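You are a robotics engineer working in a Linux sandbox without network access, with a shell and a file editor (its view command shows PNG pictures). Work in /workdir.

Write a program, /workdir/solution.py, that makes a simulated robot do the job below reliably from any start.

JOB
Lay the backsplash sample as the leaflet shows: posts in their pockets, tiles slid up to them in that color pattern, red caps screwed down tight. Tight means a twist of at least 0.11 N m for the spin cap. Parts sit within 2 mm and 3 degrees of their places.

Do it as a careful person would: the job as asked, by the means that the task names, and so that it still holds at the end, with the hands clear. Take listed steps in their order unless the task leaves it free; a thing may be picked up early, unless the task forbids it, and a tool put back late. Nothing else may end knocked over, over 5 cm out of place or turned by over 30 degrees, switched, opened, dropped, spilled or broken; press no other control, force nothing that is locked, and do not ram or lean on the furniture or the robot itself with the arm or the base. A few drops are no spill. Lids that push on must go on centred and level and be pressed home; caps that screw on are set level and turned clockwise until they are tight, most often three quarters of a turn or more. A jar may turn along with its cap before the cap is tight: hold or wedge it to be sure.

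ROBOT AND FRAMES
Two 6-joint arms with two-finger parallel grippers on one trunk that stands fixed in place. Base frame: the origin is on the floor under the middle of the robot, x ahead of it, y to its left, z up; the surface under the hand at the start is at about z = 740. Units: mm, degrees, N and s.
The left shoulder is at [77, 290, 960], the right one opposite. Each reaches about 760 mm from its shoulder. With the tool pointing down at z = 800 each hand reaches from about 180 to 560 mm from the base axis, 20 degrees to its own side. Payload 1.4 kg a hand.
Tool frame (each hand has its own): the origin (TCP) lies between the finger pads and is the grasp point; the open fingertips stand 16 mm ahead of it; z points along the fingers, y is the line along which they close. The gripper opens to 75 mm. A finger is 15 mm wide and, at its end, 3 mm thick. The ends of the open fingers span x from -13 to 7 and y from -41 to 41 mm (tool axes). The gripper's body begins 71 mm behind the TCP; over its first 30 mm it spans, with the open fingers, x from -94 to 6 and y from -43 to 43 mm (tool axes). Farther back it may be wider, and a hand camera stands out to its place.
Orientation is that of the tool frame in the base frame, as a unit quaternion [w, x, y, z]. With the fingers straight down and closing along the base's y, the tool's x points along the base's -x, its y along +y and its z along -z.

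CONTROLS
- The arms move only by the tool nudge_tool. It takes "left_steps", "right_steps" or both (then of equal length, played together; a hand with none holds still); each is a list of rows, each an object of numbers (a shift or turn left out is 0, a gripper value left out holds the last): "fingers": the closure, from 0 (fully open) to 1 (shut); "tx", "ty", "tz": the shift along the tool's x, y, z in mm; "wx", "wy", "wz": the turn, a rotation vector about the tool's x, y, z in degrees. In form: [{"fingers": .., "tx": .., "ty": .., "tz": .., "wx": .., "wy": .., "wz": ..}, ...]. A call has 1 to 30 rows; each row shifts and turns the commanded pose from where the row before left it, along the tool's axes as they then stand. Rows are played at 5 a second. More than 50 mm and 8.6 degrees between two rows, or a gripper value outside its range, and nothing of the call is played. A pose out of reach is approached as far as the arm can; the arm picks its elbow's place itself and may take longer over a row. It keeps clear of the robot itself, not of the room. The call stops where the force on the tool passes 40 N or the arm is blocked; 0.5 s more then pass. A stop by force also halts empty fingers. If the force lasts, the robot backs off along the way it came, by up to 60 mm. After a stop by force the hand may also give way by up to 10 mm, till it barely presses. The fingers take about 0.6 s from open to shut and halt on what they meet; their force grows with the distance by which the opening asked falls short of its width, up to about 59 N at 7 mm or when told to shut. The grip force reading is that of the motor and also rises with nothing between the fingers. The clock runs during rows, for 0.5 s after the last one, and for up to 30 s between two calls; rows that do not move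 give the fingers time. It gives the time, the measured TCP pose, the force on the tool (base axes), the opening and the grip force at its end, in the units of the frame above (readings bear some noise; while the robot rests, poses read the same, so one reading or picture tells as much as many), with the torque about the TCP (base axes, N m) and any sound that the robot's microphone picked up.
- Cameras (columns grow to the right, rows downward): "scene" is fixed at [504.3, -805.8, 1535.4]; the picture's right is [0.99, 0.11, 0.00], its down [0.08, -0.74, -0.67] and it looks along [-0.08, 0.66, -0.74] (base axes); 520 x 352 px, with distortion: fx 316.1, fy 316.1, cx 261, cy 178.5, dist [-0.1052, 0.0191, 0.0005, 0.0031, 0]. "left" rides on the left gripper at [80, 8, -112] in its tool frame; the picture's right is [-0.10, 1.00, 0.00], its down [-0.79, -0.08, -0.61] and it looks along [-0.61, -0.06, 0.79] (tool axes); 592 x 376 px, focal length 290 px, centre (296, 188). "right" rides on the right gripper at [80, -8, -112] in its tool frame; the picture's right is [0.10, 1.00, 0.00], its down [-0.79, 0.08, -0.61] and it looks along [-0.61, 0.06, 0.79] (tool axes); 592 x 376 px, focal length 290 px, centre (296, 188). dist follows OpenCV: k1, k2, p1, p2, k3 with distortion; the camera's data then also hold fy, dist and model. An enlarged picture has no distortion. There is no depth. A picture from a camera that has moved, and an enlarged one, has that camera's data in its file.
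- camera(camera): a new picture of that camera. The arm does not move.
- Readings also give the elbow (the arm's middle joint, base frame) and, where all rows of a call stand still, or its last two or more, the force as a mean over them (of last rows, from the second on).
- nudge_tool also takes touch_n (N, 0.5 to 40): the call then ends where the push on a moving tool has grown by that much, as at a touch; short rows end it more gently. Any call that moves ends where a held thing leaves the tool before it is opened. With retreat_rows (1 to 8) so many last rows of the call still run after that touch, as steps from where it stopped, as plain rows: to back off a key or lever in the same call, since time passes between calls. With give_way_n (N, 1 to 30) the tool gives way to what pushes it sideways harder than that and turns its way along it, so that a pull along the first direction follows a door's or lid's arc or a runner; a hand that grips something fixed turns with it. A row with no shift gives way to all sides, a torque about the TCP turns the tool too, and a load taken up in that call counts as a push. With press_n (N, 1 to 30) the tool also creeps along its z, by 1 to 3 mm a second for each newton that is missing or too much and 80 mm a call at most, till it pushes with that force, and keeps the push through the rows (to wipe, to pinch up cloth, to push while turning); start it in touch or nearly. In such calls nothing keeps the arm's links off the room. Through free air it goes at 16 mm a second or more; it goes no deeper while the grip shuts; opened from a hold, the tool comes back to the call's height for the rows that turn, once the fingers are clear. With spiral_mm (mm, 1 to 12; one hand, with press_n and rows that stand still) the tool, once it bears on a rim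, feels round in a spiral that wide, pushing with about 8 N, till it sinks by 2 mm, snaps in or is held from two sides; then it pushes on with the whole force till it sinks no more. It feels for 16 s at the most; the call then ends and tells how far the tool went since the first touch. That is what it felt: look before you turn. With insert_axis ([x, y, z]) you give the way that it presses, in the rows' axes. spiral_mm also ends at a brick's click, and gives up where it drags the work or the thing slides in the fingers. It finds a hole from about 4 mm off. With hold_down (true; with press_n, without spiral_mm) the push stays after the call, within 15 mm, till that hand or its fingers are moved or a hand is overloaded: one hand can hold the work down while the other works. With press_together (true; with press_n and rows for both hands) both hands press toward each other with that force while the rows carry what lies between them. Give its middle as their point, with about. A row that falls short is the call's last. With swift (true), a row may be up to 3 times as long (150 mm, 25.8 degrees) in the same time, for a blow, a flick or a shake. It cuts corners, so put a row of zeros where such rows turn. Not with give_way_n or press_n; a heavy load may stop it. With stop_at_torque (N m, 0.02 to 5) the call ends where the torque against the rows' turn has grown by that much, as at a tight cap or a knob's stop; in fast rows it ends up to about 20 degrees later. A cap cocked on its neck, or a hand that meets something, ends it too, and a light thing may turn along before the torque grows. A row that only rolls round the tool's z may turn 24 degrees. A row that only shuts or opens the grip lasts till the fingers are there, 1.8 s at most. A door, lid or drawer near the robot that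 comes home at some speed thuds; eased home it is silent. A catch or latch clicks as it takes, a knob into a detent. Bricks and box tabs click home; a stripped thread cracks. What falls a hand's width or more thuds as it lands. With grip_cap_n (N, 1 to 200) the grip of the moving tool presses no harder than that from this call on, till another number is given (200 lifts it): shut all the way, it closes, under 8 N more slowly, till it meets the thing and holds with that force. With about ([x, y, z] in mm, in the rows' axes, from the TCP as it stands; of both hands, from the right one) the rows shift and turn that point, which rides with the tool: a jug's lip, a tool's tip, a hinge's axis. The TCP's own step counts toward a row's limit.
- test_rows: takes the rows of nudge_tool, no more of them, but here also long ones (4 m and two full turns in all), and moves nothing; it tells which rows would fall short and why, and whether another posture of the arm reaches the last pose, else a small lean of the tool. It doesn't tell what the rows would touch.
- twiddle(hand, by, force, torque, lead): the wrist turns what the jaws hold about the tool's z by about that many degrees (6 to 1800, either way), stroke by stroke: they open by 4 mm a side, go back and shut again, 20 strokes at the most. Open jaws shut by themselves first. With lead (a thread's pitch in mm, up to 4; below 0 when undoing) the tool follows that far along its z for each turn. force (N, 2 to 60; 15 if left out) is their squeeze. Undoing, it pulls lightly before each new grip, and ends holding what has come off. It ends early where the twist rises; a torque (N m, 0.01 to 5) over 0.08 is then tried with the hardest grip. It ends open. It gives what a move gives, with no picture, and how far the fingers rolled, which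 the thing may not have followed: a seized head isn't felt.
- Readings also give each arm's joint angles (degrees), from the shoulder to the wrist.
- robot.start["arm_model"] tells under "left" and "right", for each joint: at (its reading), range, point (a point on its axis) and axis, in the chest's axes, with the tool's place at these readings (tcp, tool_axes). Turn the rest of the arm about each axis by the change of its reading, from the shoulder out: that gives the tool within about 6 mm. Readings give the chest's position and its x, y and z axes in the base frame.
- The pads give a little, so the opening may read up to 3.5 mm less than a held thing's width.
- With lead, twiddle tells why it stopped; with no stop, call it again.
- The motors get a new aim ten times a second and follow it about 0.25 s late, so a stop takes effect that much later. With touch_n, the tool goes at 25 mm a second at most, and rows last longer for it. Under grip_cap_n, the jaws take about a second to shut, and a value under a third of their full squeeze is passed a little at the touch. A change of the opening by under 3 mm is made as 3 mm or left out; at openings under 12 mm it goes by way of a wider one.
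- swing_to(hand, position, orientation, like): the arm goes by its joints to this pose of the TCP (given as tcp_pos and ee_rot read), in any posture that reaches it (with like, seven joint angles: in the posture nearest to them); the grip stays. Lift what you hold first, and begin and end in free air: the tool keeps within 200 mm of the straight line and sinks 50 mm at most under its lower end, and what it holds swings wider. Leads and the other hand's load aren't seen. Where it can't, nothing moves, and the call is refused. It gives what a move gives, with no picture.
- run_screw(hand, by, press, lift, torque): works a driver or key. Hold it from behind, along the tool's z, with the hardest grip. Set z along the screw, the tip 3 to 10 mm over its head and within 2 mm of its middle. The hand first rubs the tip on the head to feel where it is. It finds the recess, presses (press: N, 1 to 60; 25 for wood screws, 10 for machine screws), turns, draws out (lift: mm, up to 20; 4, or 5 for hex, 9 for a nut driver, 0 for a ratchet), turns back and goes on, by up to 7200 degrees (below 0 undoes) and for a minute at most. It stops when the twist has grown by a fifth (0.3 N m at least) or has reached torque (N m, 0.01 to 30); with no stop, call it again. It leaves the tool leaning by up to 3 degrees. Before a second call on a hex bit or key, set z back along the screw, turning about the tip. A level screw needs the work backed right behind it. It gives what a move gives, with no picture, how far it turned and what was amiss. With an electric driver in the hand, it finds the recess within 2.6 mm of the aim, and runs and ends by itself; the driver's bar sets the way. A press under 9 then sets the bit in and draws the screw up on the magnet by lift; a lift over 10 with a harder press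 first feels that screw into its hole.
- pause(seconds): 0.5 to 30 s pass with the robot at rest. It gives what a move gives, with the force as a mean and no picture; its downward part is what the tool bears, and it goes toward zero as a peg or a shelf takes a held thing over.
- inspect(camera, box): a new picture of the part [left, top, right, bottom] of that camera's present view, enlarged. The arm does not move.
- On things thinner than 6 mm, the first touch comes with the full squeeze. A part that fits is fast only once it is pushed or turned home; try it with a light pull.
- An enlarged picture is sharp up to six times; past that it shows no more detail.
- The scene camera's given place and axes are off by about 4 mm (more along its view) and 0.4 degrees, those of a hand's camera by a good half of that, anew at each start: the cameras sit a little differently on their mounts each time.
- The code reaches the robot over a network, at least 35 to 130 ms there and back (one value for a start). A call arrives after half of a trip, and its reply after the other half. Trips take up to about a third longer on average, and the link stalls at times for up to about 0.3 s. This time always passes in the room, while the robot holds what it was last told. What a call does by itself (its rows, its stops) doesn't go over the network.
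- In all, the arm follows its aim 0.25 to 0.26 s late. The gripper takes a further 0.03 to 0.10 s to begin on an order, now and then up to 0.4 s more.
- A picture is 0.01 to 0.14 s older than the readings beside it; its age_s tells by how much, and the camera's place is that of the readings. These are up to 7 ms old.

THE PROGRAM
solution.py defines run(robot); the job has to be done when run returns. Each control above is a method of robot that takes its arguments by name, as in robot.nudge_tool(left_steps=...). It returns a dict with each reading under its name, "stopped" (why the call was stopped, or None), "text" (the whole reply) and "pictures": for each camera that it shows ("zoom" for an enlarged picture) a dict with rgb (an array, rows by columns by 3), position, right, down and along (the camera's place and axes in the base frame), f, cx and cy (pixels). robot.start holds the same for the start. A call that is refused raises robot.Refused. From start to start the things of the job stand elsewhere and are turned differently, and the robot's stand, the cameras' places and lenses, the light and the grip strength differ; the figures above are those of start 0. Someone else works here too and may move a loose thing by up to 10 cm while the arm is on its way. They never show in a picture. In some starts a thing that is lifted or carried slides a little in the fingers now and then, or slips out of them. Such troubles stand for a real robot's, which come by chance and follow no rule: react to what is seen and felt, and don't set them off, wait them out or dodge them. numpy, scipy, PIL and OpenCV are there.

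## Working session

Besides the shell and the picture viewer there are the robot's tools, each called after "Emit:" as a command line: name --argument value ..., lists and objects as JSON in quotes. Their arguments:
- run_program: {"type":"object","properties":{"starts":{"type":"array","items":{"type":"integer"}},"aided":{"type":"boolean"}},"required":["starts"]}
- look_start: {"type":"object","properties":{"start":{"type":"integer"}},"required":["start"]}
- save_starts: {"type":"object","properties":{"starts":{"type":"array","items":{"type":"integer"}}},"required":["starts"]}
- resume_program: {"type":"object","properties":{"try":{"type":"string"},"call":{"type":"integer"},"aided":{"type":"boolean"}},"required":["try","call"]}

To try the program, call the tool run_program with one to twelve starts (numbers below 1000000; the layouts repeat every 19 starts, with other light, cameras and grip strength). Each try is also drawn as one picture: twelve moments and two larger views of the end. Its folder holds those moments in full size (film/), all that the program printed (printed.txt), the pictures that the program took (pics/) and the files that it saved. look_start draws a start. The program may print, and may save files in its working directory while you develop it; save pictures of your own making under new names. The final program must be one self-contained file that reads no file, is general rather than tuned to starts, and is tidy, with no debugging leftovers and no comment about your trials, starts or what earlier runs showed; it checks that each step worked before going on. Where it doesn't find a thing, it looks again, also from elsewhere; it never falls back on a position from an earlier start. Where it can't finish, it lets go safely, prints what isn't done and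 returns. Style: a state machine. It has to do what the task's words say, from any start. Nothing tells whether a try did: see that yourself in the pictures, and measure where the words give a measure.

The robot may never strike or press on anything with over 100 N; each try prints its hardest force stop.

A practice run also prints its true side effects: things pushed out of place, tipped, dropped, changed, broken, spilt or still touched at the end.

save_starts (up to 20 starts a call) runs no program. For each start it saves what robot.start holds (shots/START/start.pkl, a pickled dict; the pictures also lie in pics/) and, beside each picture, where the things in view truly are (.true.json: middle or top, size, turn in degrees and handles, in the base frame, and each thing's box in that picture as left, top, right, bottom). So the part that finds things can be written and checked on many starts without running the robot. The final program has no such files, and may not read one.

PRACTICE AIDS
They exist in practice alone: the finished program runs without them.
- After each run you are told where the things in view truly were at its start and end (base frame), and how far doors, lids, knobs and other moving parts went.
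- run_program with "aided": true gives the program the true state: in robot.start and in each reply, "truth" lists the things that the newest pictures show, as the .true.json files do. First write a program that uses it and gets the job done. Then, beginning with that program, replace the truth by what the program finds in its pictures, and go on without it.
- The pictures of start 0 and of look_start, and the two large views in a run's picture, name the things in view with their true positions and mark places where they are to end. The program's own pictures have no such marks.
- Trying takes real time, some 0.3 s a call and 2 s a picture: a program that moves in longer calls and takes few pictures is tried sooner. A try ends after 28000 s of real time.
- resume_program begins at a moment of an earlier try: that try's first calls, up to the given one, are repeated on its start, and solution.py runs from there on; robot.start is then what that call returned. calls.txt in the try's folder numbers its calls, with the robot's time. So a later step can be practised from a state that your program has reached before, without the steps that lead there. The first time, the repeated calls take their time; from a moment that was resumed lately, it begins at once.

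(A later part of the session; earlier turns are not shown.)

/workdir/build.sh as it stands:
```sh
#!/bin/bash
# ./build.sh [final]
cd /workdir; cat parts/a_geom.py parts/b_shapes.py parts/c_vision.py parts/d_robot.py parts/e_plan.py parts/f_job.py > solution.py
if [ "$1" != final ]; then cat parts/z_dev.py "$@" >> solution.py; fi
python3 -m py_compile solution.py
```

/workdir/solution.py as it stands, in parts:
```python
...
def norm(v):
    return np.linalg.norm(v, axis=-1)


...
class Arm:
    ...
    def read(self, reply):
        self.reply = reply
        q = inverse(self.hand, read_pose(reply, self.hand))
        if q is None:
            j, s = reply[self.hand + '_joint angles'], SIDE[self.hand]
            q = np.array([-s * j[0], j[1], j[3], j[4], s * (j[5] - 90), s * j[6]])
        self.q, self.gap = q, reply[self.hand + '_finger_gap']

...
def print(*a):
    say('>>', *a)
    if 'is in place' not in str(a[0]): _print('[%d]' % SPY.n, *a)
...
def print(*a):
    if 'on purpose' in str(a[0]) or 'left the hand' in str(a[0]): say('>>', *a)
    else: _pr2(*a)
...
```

Emit:
run_program --starts '[155,156,157,158,159,160,161,162]' --aided true

```text
start 155: the program ran to its end; ended at 749 s after 523 calls; force stops 0; side effects: none; picture: runs/032_start155/film.png
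truly, at the start (base frame, mm): tile backer board middle [317.0, -153.0, 749.0], turned 99.0 degrees; green long tile middle [498.0, -499.0, 758.0], turned -96.0 degrees; white long tile middle [457.0, 179.0, 758.0], turned -99.0 degrees; green long tile middle [378.0, 192.0, 758.0], turned -99.0 degrees; white half tile middle [419.0, -491.0, 758.0], turned -96.0 degrees; blue half tile middle [339.0, -482.0, 758.0], turned -96.0 degrees; leveling post middle [197.0, 212.0, 764.0], turned -6.0 degrees; leveling post middle [407.0, -393.0, 762.0], turned -155.0 degrees; spin cap middle [303.0, 233.0, 760.0], turned 152.0 degrees; spin cap middle [418.0, -582.0, 759.0], turned 149.0 degrees; right tile board middle [384.0, -487.0, 747.0], turned -96.0 degrees; left tile board middle [344.0, 197.0, 747.0], turned -99.0 degrees
truly, at the end (base frame, mm): tile backer board middle [317.0, -153.0, 749.0], turned 99.0 degrees; green long tile middle [342.0, -148.0, 758.0], turned 99.0 degrees; white long tile middle [278.0, -81.0, 758.0], turned -81.0 degrees; green long tile middle [303.0, -232.0, 758.0], turned -81.0 degrees; white half tile middle [361.0, -262.0, 758.0], turned -81.0 degrees; blue half tile middle [323.0, -35.0, 758.0], turned 99.0 degrees; leveling post middle [329.0, -228.0, 768.0], turned 99.0 degrees; leveling post middle [304.0, -78.0, 768.0], turned -81.0 degrees; spin cap middle [341.0, 60.0, 757.0], turned -163.0 degrees; spin cap middle [418.0, -582.0, 759.0], turned 149.0 degrees; right tile board middle [384.0, -487.0, 747.0], turned -96.0 degrees; cold handle middle [444.0, 650.0, 787.0], turned -90.0 degrees; left tile board middle [344.0, 197.0, 747.0], turned -99.0 degrees; knurled bonnet nut middle [450.0, 733.0, 766.0], turned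 -90.0 degrees; bearing ring middle [540.0, 650.0, 760.0], turned -90.0 degrees; diverter board middle [550.0, 685.0, 748.0], turned -90.0 degrees
[34] DROP post row 11 of 18 tcp [274 -59 839] ([291.0, 27.0, 772.0], [34.0, 44.0, 36.0], {'tilt': 0})
[81] DROP post row 13 of 15 tcp [ 357 -150  836] ([380.0, -182.0, 772.0], [34.0, 44.0, 36.0], {'tilt': 0})
[246] DROP blue half tile row 17 of 24 tcp [ 391 -314  834] ([394.0, -345.0, 754.0], [74.0, 50.0, 8.0], {'tilt': 14})
[353] DROP white half tile row 6 of 13 tcp [ 413 -343  839] ([425.0, -445.0, 755.0], [74.0, 50.0, 8.0], {'tilt': 8})
[412] DROP green long tile row 9 of 28 tcp [ 488 -424  839] ([496.0, -449.0, 755.0], [150.0, 50.0, 8.0], {'tilt': 8})
[473] DROP cap row 13 of 18 tcp [339 128 845] ([337.0, 58.0, 757.0], [38.0, 38.0, 29.0], {'tilt': 102})
[520] Not found: cap
[522] Not done: left cap, right cap.
front middle g 1.0 0.9 z4.0 y0.0; rear right whi 0.8 0.9 z4.0 y0.0; rear left gree 0.6 -0.2 z4.0 y0.0; front left whi 0.1 -0.0 z4.0 y0.0; front right bl 1.0 2.0 z4.0 y0.0; left post 0.4 -0.1 z14.0 y0.0; right post -0.3 1.1 z14.0 y0.0; right cap 130.2 -57.0 z3.0 ; left cap -363.1 -32.6 z5.0 
standoffs

start 156: the program ran to its end; ended at 217 s after 149 calls; force stops 0; side effects: none; picture: runs/032_start156/film.png
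truly, at the start (base frame, mm): tile backer board middle [534.0, -80.0, 749.0], turned -80.0 degrees; green long tile middle [610.0, -395.0, 758.0], turned -90.0 degrees; white long tile middle [610.0, 242.0, 758.0], turned -99.0 degrees; green long tile middle [531.0, 255.0, 758.0], turned -99.0 degrees; white half tile middle [530.0, -395.0, 758.0], turned -90.0 degrees; blue half tile middle [450.0, -395.0, 758.0], turned -90.0 degrees; leveling post middle [402.0, 180.0, 762.0], turned 149.0 degrees; leveling post middle [501.0, -491.0, 762.0], turned 49.0 degrees; spin cap middle [334.0, 198.0, 759.0], turned -14.0 degrees; spin cap middle [333.0, -479.0, 758.0], turned 137.0 degrees; right tile board middle [495.0, -395.0, 747.0], turned -90.0 degrees; left tile board middle [496.0, 261.0, 747.0], turned -99.0 degrees
truly, at the end (base frame, mm): tile backer board middle [534.0, -80.0, 749.0], turned -80.0 degrees; green long tile middle [610.0, -395.0, 758.0], turned -90.0 degrees; white long tile middle [610.0, 242.0, 758.0], turned -99.0 degrees; green long tile middle [531.0, 255.0, 758.0], turned -99.0 degrees; white half tile middle [530.0, -395.0, 758.0], turned -90.0 degrees; blue half tile middle [450.0, -395.0, 758.0], turned -90.0 degrees; leveling post middle [520.0, -5.0, 768.0], turned 100.0 degrees; leveling post middle [518.0, -483.0, 753.0], turned -93.0 degrees; spin cap middle [334.0, 198.0, 759.0], turned -14.0 degrees; spin cap middle [333.0, -479.0, 758.0], turned 137.0 degrees; right tile board middle [495.0, -395.0, 747.0], turned -90.0 degrees; left tile board middle [496.0, 261.0, 747.0], turned -99.0 degrees
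[25] No post is where it was seen.
[43] DROP post row 5 of 12 tcp [412  80 835] ([358.0, 118.0, 758.0], [34.0, 44.0, 36.0], {'tilt': 0})
[98] DROP post row 6 of 15 tcp [ 535 -384  835] ([518.0, -483.0, 753.0], [34.0, 44.0, 36.0], {'tilt': 122})
[146] Not found: post
[148] Not done: right post, rear left green long tile, rear right white long tile, front left white half tile, front middle green long tile, front right blue half tile, left cap, right cap.
front middle g 323.4 46.5 z4.0 y-10.0; rear right whi -380.3 104.4 z4.0 y-19.0; rear left gree -254.0 28.8 z4.0 y-19.0; front left whi 424.1 -32.2 z4.0 y-10.0; front right bl 181.0 -111.0 z4.0 y-10.0; left post 0.1 -0.8 z14.0 y0.0; right post 317.7 -85.7 z-1.0 y-13.0; left cap -232.1 -148.7 z5.0 ; right cap 281.6 -267.2 z4.0 
standoffs

start 157: the program ran to its end; ended at 680 s after 477 calls; force stops 0; side effects: none; picture: runs/032_start157/film.png
truly, at the start (base frame, mm): tile backer board middle [402.0, -184.0, 749.0], turned 89.0 degrees; green long tile middle [507.0, -482.0, 758.0], turned -88.0 degrees; white long tile middle [489.0, 165.0, 758.0], turned -89.0 degrees; green long tile middle [409.0, 163.0, 758.0], turned -89.0 degrees; white half tile middle [427.0, -485.0, 758.0], turned -88.0 degrees; blue half tile middle [347.0, -488.0, 758.0], turned -88.0 degrees; leveling post middle [293.0, 198.0, 764.0], turned -110.0 degrees; leveling post middle [276.0, -530.0, 764.0], turned -88.0 degrees; spin cap middle [337.0, 121.0, 760.0], turned 116.0 degrees; spin cap middle [420.0, -558.0, 760.0], turned -94.0 degrees; right tile board middle [392.0, -486.0, 747.0], turned -88.0 degrees; left tile board middle [374.0, 163.0, 747.0], turned -89.0 degrees; cold handle middle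 [494.0, 650.0, 787.0], turned -90.0 degrees; knurled bonnet nut middle [500.0, 733.0, 766.0], turned -90.0 degrees
truly, at the end (base frame, mm): tile backer board middle [401.0, -184.0, 749.0], turned 89.0 degrees; green long tile middle [427.0, -184.0, 758.0], turned 89.0 degrees; white long tile middle [377.0, -107.0, 758.0], turned -91.0 degrees; green long tile middle [374.0, -260.0, 758.0], turned -91.0 degrees; white half tile middle [426.0, -299.0, 758.0], turned 89.0 degrees; blue half tile middle [429.0, -70.0, 758.0], turned 89.0 degrees; leveling post middle [400.0, -261.0, 768.0], turned 89.0 degrees; spin cap middle [357.0, 28.0, 754.0], turned -137.0 degrees; spin cap middle [420.0, -558.0, 760.0], turned -93.0 degrees; right tile board middle [392.0, -486.0, 747.0], turned -88.0 degrees; cold handle middle [494.0, 650.0, 787.0], turned -90.0 degrees; left tile board middle [374.0, 163.0, 747.0], turned -89.0 degrees; knurled bonnet nut middle [500.0, 733.0, 766.0], turned -90.0 degrees; bearing ring middle [590.0, 650.0, 760.0], turned -90.0 degrees; diverter board middle [600.0, 685.0, 748.0], turned -90.0 degrees; cold index cap middle [564.0, 733.0, 757.0], turned -90.0 degrees
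[33] DROP post row 5 of 17 tcp [333 147 844] ([312.0, 184.0, 764.0], [34.0, 44.0, 36.0], {'tilt': 0})
[111] DROP green long tile row 4 of 16 tcp [396 140 837] ([406.0, 164.0, 758.0], [150.0, 50.0, 8.0], {'tilt': 0})
[200] DROP white long tile row 6 of 15 tcp [458 130 836] ([487.0, 143.0, 758.0], [150.0, 50.0, 8.0], {'tilt': 0})
[260] DROP blue half tile row 16 of 23 tcp [ 435 -330  837] ([419.0, -379.0, 756.0], [74.0, 50.0, 8.0], {'tilt': 10})
[413] DROP cap row 8 of 32 tcp [349  57 841] ([357.0, 28.0, 754.0], [38.0, 38.0, 29.0], {'tilt': 180})
[474] Not found: cap
[476] Not done: left cap, right cap.
front middle g 0.5 0.4 z4.0 y0.0; rear right whi 0.2 -1.1 z4.0 y0.0; rear left gree -0.1 -0.7 z4.0 y0.0; front left whi 0.1 -0.6 z4.0 y0.0; front right bl -0.1 0.4 z4.0 y0.0; left post -0.6 -0.3 z14.0 y0.0; right cap 134.8 47.7 z0.0 ; left cap -297.2 -25.5 z6.0 
standoffs

start 158: the program ran to its end; ended at 166 s after 115 calls; force stops 0; side effects: none; picture: runs/032_start158/film.png
truly, at the start (base frame, mm): tile backer board middle [377.0, -16.0, 749.0], turned -106.0 degrees; green long tile middle [515.0, -352.0, 758.0], turned -94.0 degrees; white long tile middle [529.0, 348.0, 758.0], turned -85.0 degrees; green long tile middle [449.0, 340.0, 758.0], turned -85.0 degrees; white half tile middle [436.0, -346.0, 758.0], turned -94.0 degrees; blue half tile middle [356.0, -340.0, 758.0], turned -94.0 degrees; leveling post middle [351.0, 361.0, 764.0], turned 141.0 degrees; leveling post middle [443.0, -424.0, 764.0], turned 76.0 degrees; spin cap middle [376.0, 261.0, 760.0], turned 67.0 degrees; spin cap middle [456.0, -267.0, 760.0], turned 111.0 degrees; right tile board middle [401.0, -344.0, 747.0], turned -94.0 degrees; left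 tile board middle [414.0, 337.0, 747.0], turned -85.0 degrees
truly, at the end (base frame, mm): tile backer board middle [377.0, -16.0, 749.0], turned -106.0 degrees; green long tile middle [515.0, -352.0, 758.0], turned -94.0 degrees; white long tile middle [529.0, 348.0, 758.0], turned -85.0 degrees; green long tile middle [449.0, 340.0, 758.0], turned -85.0 degrees; white half tile middle [436.0, -346.0, 758.0], turned -94.0 degrees; blue half tile middle [356.0, -340.0, 758.0], turned -94.0 degrees; leveling post middle [397.0, 58.0, 768.0], turned 74.0 degrees; leveling post middle [437.0, -329.0, 780.0], turned 108.0 degrees; spin cap middle [376.0, 261.0, 760.0], turned 67.0 degrees; spin cap middle [456.0, -267.0, 760.0], turned 111.0 degrees; right tile board middle [401.0, -344.0, 747.0], turned -94.0 degrees; left tile board middle [414.0, 337.0, 747.0], turned -85.0 degrees; cold handle middle [494.0, 800.0, 787.0], turned -90.0 degrees
[65] DROP post row 13 of 22 tcp [ 424 -295  835] ([437.0, -329.0, 780.0], [34.0, 44.0, 36.0], {'tilt': 0})
[112] Not found: post
[114] Not done: right post, rear left green long tile, rear right white long tile, front left white half tile, front middle green long tile, front right blue half tile, left cap, right cap.
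front middle g 284.9 251.7 z4.0 y12.0; rear right whi -468.2 19.4 z4.0 y21.0; rear left gree -285.7 -55.3 z4.0 y21.0; front left whi 415.6 174.1 z4.0 y12.0; front right bl 202.6 95.5 z4.0 y12.0; left post -0.2 -1.2 z14.0 y0.0; right post 207.9 144.0 z26.0 y34.0; left cap -189.6 -77.3 z6.0 ; right cap 143.1 145.1 z6.0 
standoffs

start 159: the program ran to its end; ended at 756 s after 517 calls; force stops 0; side effects: none; picture: runs/032_start159/film.png
truly, at the start (base frame, mm): tile backer board middle [500.0, -162.0, 749.0], turned -101.0 degrees; green long tile middle [573.0, -498.0, 758.0], turned -89.0 degrees; white long tile middle [555.0, 151.0, 758.0], turned -97.0 degrees; green long tile middle [475.0, 161.0, 758.0], turned -97.0 degrees; white half tile middle [493.0, -499.0, 758.0], turned -89.0 degrees; blue half tile middle [413.0, -500.0, 758.0], turned -89.0 degrees; leveling post middle [329.0, 251.0, 764.0], turned -177.0 degrees; leveling post middle [283.0, -566.0, 758.0], turned 83.0 degrees; spin cap middle [414.0, 215.0, 760.0], turned 6.0 degrees; spin cap middle [324.0, -418.0, 760.0], turned 39.0 degrees; right tile board middle [458.0, -499.0, 747.0], turned -89.0 degrees; cold handle middle [544.0, 650.0, 787.0], turned -90.0 degrees; left tile board middle [441.0, 166.0, 747.0], turned -97.0 degrees; knurled bonnet nut middle [550.0, 733.0, 766.0], turned -90.0 degrees
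truly, at the end (base frame, mm): tile backer board middle [500.0, -162.0, 749.0], turned -101.0 degrees; green long tile middle [475.0, -158.0, 758.0], turned -101.0 degrees; white long tile middle [511.0, -242.0, 758.0], turned -101.0 degrees; green long tile middle [541.0, -92.0, 758.0], turned -101.0 degrees; white half tile middle [497.0, -44.0, 758.0], turned 79.0 degrees; blue half tile middle [452.0, -270.0, 758.0], turned 79.0 degrees; leveling post middle [486.0, -236.0, 768.0], turned -101.0 degrees; spin cap middle [486.0, -236.0, 785.0], turned 143.0 degrees; spin cap middle [516.0, -87.0, 785.0], turned 116.0 degrees; right tile board middle [453.0, -500.0, 747.0], turned -90.0 degrees; cold handle middle [544.0, 650.0, 787.0], turned -90.0 degrees; left tile board middle [441.0, 166.0, 747.0], turned -97.0 degrees; knurled bonnet nut middle [550.0, 733.0, 766.0], turned -90.0 degrees
[34] DROP post row 12 of 20 tcp [ 410 -475  835] ([364.0, -509.0, 772.0], [34.0, 44.0, 36.0], {'tilt': 20})
[62] DROP post row 22 of 28 tcp [424 144 848] ([402.0, 151.0, 764.0], [34.0, 44.0, 36.0], {'tilt': 0})
[216] DROP white long tile row 5 of 13 tcp [527  79 840] ([542.0, 148.0, 758.0], [150.0, 50.0, 8.0], {'tilt': 0})
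[346] DROP white half tile row 8 of 23 tcp [ 515 -424  833] ([501.0, -448.0, 755.0], [74.0, 50.0, 8.0], {'tilt': 8})
[476] DROP cap row 17 of 26 tcp [451 120 837] ([438.0, 134.0, 766.0], [38.0, 38.0, 29.0], {'tilt': 20})
[516] The sample is laid and both caps are tight.
front middle g 0.8 1.1 z4.0 y0.0; rear right whi 0.0 -0.3 z4.0 y0.0; rear left gree -0.1 0.5 z4.0 y0.0; front left whi -0.7 0.9 z4.0 y0.0; front right bl 0.6 -0.1 z4.0 y0.0; right post -1.1 0.4 z14.0 y0.0; right cap -1.1 0.4 z31.0 ; left cap -0.3 1.4 z31.0 
standoffs

start 160: the program ran to its end; ended at 786 s after 539 calls; force stops 0; side effects: none; picture: runs/032_start160/film.png
truly, at the start (base frame, mm): tile backer board middle [470.0, -111.0, 749.0], turned 103.0 degrees; green long tile middle [647.0, -446.0, 758.0], turned -88.0 degrees; white long tile middle [606.0, 233.0, 758.0], turned -87.0 degrees; green long tile middle [526.0, 228.0, 758.0], turned -87.0 degrees; white half tile middle [567.0, -449.0, 758.0], turned -88.0 degrees; blue half tile middle [487.0, -453.0, 758.0], turned -88.0 degrees; leveling post middle [436.0, 213.0, 764.0], turned 175.0 degrees; leveling post middle [377.0, -524.0, 762.0], turned 24.0 degrees; spin cap middle [346.0, 198.0, 760.0], turned -176.0 degrees; spin cap middle [371.0, -377.0, 759.0], turned -110.0 degrees; right tile board middle [532.0, -451.0, 747.0], turned -88.0 degrees; left tile board middle [491.0, 226.0, 747.0], turned -87.0 degrees; cold handle middle [594.0, 700.0, 787.0], turned -90.0 degrees
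truly, at the end (base frame, mm): tile backer board middle [470.0, -111.0, 749.0], turned 103.0 degrees; green long tile middle [496.0, -105.0, 758.0], turned 103.0 degrees; white long tile middle [428.0, -42.0, 758.0], turned -77.0 degrees; green long tile middle [462.0, -191.0, 758.0], turned -77.0 degrees; white half tile middle [521.0, -217.0, 758.0], turned -77.0 degrees; blue half tile middle [470.0, 7.0, 758.0], turned -77.0 degrees; leveling post middle [487.0, -186.0, 768.0], turned 103.0 degrees; spin cap middle [453.0, -36.0, 785.0], turned -40.0 degrees; spin cap middle [487.0, -186.0, 785.0], turned 61.0 degrees; right tile board middle [532.0, -451.0, 747.0], turned -88.0 degrees; left tile board middle [491.0, 226.0, 747.0], turned -87.0 degrees; cold handle middle [594.0, 700.0, 787.0], turned -90.0 degrees
[34] DROP post row 6 of 16 tcp [ 453 -421  836] ([417.0, -489.0, 764.0], [34.0, 44.0, 36.0], {'tilt': 0})
[81] DROP post row 13 of 25 tcp [436  93 833] ([445.0, 107.0, 758.0], [34.0, 44.0, 36.0], {'tilt': 0})
[150] DROP green long tile row 5 of 17 tcp [504 195 834] ([521.0, 229.0, 758.0], [150.0, 50.0, 8.0], {'tilt': 0})
[331] DROP white half tile row 20 of 35 tcp [ 525 -293  835] ([524.0, -332.0, 744.0], [74.0, 50.0, 8.0], {'tilt': 0})
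[403] DROP green long tile row 13 of 30 tcp [ 543 -308  834] ([540.0, -339.0, 755.0], [150.0, 50.0, 8.0], {'tilt': 4})
[464] DROP cap row 6 of 17 tcp [400 139 846] ([380.0, 168.0, 760.0], [38.0, 38.0, 29.0], {'tilt': 0})
[538] The sample is laid and both caps are tight.
front middle g -0.0 -0.3 z4.0 y0.0; rear right whi 0.3 -1.0 z4.0 y0.0; rear left gree 0.3 -0.6 z4.0 y0.0; front left whi -0.2 0.6 z4.0 y0.0; front right bl 0.4 -0.1 z4.0 y0.0; left post -0.5 0.3 z14.0 y0.0; right cap 0.5 -0.3 z31.0 ; left cap -0.5 0.3 z31.0 
standoffs

start 161: the program ran to its end; ended at 877 s after 633 calls; force stops 0; side effects: none; picture: runs/032_start161/film.png
truly, at the start (base frame, mm): tile backer board middle [540.0, -12.0, 749.0], turned -84.0 degrees; green long tile middle [632.0, -314.0, 758.0], turned -69.0 degrees; white long tile middle [616.0, 318.0, 758.0], turned -85.0 degrees; green long tile middle [536.0, 311.0, 758.0], turned -85.0 degrees; white half tile middle [557.0, -343.0, 758.0], turned -69.0 degrees; blue half tile middle [482.0, -371.0, 758.0], turned -69.0 degrees; leveling post middle [415.0, 397.0, 762.0], turned -172.0 degrees; leveling post middle [523.0, -253.0, 762.0], turned -120.0 degrees; spin cap middle [338.0, 301.0, 758.0], turned 74.0 degrees; spin cap middle [568.0, -420.0, 760.0], turned -146.0 degrees; left tile board middle [501.0, 308.0, 747.0], turned -85.0 degrees; right tile board middle [525.0, -355.0, 747.0], turned -69.0 degrees
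truly, at the end (base frame, mm): tile backer board middle [540.0, -12.0, 749.0], turned -84.0 degrees; green long tile middle [514.0, -14.0, 758.0], turned 96.0 degrees; white long tile middle [574.0, -84.0, 758.0], turned 96.0 degrees; green long tile middle [558.0, 67.0, 758.0], turned -84.0 degrees; white half tile middle [502.0, 100.0, 758.0], turned 95.0 degrees; blue half tile middle [525.0, -128.0, 758.0], turned 96.0 degrees; leveling post middle [548.0, -88.0, 768.0], turned 96.0 degrees; spin cap middle [532.0, 65.0, 785.0], turned 83.0 degrees; spin cap middle [548.0, -88.0, 785.0], turned -115.0 degrees; left tile board middle [502.0, 308.0, 747.0], turned -85.0 degrees; right tile board middle [524.0, -355.0, 747.0], turned -69.0 degrees
[36] DROP post row 18 of 25 tcp [513 132 835] ([514.0, 196.0, 758.0], [34.0, 44.0, 36.0], {'tilt': 0})
[87] DROP post row 6 of 11 tcp [ 539 -139  835] ([532.0, -228.0, 758.0], [34.0, 44.0, 36.0], {'tilt': 0})
[229] DROP white long tile row 5 of 28 tcp [559 281 834] ([581.0, 314.0, 758.0], [150.0, 50.0, 8.0], {'tilt': 0})
[336] DROP blue half tile row 5 of 26 tcp [ 481 -341  834] ([484.0, -372.0, 758.0], [74.0, 50.0, 8.0], {'tilt': 0})
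[435] DROP white half tile row 4 of 11 tcp [459  24 834] ([447.0, -18.0, 758.0], [74.0, 50.0, 8.0], {'tilt': 0})
[632] The sample is laid and both caps are tight.
front middle g -0.7 0.3 z4.0 y0.0; rear right whi -1.2 -0.1 z4.0 y0.0; rear left gree -0.3 -0.2 z4.0 y0.0; front left whi -0.8 0.3 z4.0 y-1.0; front right bl -0.8 -0.6 z4.0 y0.0; right post 0.0 0.0 z14.0 y0.0; left cap -1.0 0.1 z31.0 ; right cap 0.0 0.0 z31.0 
standoffs

start 162: the program ran to its end; ended at 1335 s after 917 calls; force stops 0; side effects: none; picture: runs/032_start162/film.png
truly, at the start (base frame, mm): tile backer board middle [545.0, -120.0, 749.0], turned 91.0 degrees; green long tile middle [600.0, -473.0, 758.0], turned -98.0 degrees; white long tile middle [653.0, 188.0, 758.0], turned -92.0 degrees; green long tile middle [574.0, 191.0, 758.0], turned -92.0 degrees; white half tile middle [520.0, -463.0, 758.0], turned -98.0 degrees; blue half tile middle [441.0, -452.0, 758.0], turned -98.0 degrees; leveling post middle [442.0, 276.0, 764.0], turned 15.0 degrees; leveling post middle [353.0, -421.0, 764.0], turned 127.0 degrees; spin cap middle [506.0, 271.0, 760.0], turned 156.0 degrees; spin cap middle [457.0, -537.0, 760.0], turned -176.0 degrees; left tile board middle [539.0, 193.0, 747.0], turned -92.0 degrees; right tile board middle [486.0, -458.0, 747.0], turned -98.0 degrees
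truly, at the end (base frame, mm): tile backer board middle [545.0, -120.0, 749.0], turned 91.0 degrees; green long tile middle [571.0, -119.0, 758.0], turned 91.0 degrees; white long tile middle [518.0, -44.0, 758.0], turned -89.0 degrees; green long tile middle [521.0, -197.0, 758.0], turned -89.0 degrees; white half tile middle [574.0, -234.0, 758.0], turned -89.0 degrees; blue half tile middle [569.0, -5.0, 758.0], turned 91.0 degrees; leveling post middle [544.0, -43.0, 768.0], turned -89.0 degrees; leveling post middle [547.0, -197.0, 768.0], turned -89.0 degrees; spin cap middle [506.0, 271.0, 760.0], turned 156.0 degrees; spin cap middle [501.0, -338.0, 757.0], turned 144.0 degrees; right tile board middle [486.0, -458.0, 747.0], turned -98.0 degrees; cold handle middle [594.0, 700.0, 787.0], turned -90.0 degrees; left tile board middle [538.0, 193.0, 747.0], turned -92.0 degrees
[129] DROP green long tile row 8 of 15 tcp [562 197 830] ([569.0, 192.0, 758.0], [150.0, 50.0, 8.0], {'tilt': 0})
[242] DROP white long tile row 10 of 14 tcp [551 164 831] ([575.0, 212.0, 758.0], [150.0, 50.0, 8.0], {'tilt': 0})
[259] Setback in PUT: the left arm was stopped: stopped in row 6 (left hand): the held thing left the tool; the commanded pose is now the measured one.
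[373] DROP white half tile row 5 of 14 tcp [ 538 -411  831] ([518.0, -461.0, 758.0], [74.0, 50.0, 8.0], {'tilt': 0})
[444] DROP green long tile row 25 of 35 tcp [ 548 -467  831] ([556.0, -469.0, 758.0], [150.0, 50.0, 8.0], {'tilt': 0})
[516] DROP cap row 26 of 25 tcp [ 506 -345  838] ([538.0, -345.0, 760.0], [38.0, 38.0, 29.0], {'tilt': 135})
[569] No cap is where it was seen.
[619] No cap is where it was seen.
[669] No cap is where it was seen.
[719] No cap is where it was seen.
[769] No cap is where it was seen.
[819] No cap is where it was seen.
[869] No cap is where it was seen.
[914] Not found: cap
[916] Not done: left cap, right cap.
front middle g 0.5 0.4 z4.0 y0.0; rear right whi 0.1 -0.7 z4.0 y0.0; rear left gree -0.2 -1.1 z4.0 y0.0; front left whi 0.1 -0.6 z4.0 y0.0; front right bl -0.0 0.4 z4.0 y0.0; right post 0.6 -0.3 z14.0 y0.0; left post -0.6 -0.7 z14.0 y0.0; right cap 315.2 32.2 z6.0 ; left cap -140.8 47.8 z3.0 
standoffs
```

```bash
cd /workdir; ./build.sh final; awk 'length>124{print FILENAME": "FNR": "length}' solution.py; wc solution.py; python3 - <<'E'
import ast,re
src=open('/workdir/solution.py').read();t=ast.parse(src)
names=set()
for n in ast.walk(t):
    if isinstance(n,(ast.FunctionDef,ast.ClassDef)): names.add(n.name)
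for n in t.body:
    if isinstance(n,ast.Assign):
        for x in ast.walk(n.targets[0]):
            if isinstance(x,ast.Name): names.add(x.id)
print([n for n in names if len(re.findall(r'\b'+n+r'\b',src))<2 and n.upper() not in src])
print([n for n in names if n.isupper() and len(re.findall(r'\b'+n+r'\b',src))<2])
E
cat > tmp/err.py <<'E'
# usage: paste "truly, at the end" lines on stdin
import sys,re,numpy as np
H={'green long tile':[(-76.4,26.4),(0,-26.4)],'white long tile':[(76.4,26.4)],'white half tile':[(-114.6,-26.4)],'blue half tile':[(114.6,-26.4)],'leveling post':[(-76.4,0),(76.4,0)],'spin cap':[(-76.4,0),(76.4,0)]}
for line in sys.stdin:
    it=[(n.strip(),np.array(eval(c)),float(y)) for n,c,y in re.findall(r'([a-z ]+) middle (\[[^\]]*\]), turned (-?[\d.]+)',line)]
    if not it: continue
    b=[t for t in it if 'backer' in t[0]][0];a=np.radians(b[2]);R=np.array([[np.cos(a),np.sin(a)],[-np.sin(a),np.cos(a)]]);out=[]
    for n,c,y in it:
        if n in H:
            p=R@(c[:2]-b[1][:2]);e=min((p-h for h in H[n]),key=np.linalg.norm);out.append('%s %.1f z%d%s'%(n.split()[0][:5]+n.split()[1][0],np.linalg.norm(e),c[2],'' if 'cap' in n else ' %d°'%((y-b[2]+90)%180-90)))
    print(line.split(':')[0][:10],'; '.join(out))
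E
ls runs/031_start150
```

```text
solution.py: 912: 125
 1807 10599 82713 solution.py
['__str__']
[]
calls.txt
film
film.png
log.pkl
log.txt
pics
printed.txt
snaps.pkl
solution.py
v000left.png
v000right.png
v003.png
v006.png
v009.png
v014.png
v017.png
v020.png
v023.png
v026.png
v028.png
v038.png
v039.png
v043.png
v044.png
v048.png
v049.png
v056.png
v057.png
v063.png
v065.png
v073.png
v074.png
v076.png
v077.png
v084.png
v085.png
v088.png
v091.png
v094.png
v099.png
v102.png
v105.png
v108.png
v111.png
v114.png
v118.png
v123.png
v127.png
v129.png
v136.png
v137.png
v143.png
v144.png
v150.png
v151.png
v157.png
v158.png
v165.png
v166.png
v169.png
v180.png
v181.png
v184.png
v187.png
v195.png
v199.png
v205.png
v206.png
v210.png
v211.png
v220.png
v224.png
v230.png
v231.png
v238.png
v239.png
v245.png
v246.png
v251.png
v252.png
v256.png
v257.png
v264.png
v265.png
v268.png
v277.png
v278.png
v281.png
v285.png
v293.png
v294.png
v298.png
v299.png
v306.png
v307.png
v310.png
v319.png
v320.png
v324.png
v326.png
v334.png
v335.png
v339.png
v340.png
v349.png
v351.png
v357.png
v358.png
v363.png
v364.png
v371.png
v372.png
v375.png
v385.png
v386.png
v391.png
v394.png
v402.png
v404.png
v412.png
v413.png
v419.png
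v420.png
v422.png
v423.png
v430.png
v431.png
v434.png
v444.png
v445.png
v450.png
v453.png
v455.png
v463.png
v464.png
v468.png
v469.png
v472.png
v473.png
v480.png
v481.png
v484.png
v485.png
v601.png
v602.png
v605.png
v606.png
v609.png
v610.png
v613.png
v614.png
v617.png
v618.png
v621.png
v622.png
v634.png
v642.png
v643.png
v646.png
v647.png
v664.png
v665.png
v668.png
v669.png
v672.png
v673.png
v676.png
v677.png
v680.png
v681.png
v684.png
v685.png
v695.png
v704.png
v705.png
v708.png
v709.png
v723.png
v724.png
v727.png
v728.png
v731.png
v732.png
v735.png
v736.png
v741.png
v743.png
v751.png
v752.png
v756.png
v757.png
v764.png
v765.png
v768.png
v769.png
v841.png
v842.png
v845.png
v846.png
v849.png
v850.png
```

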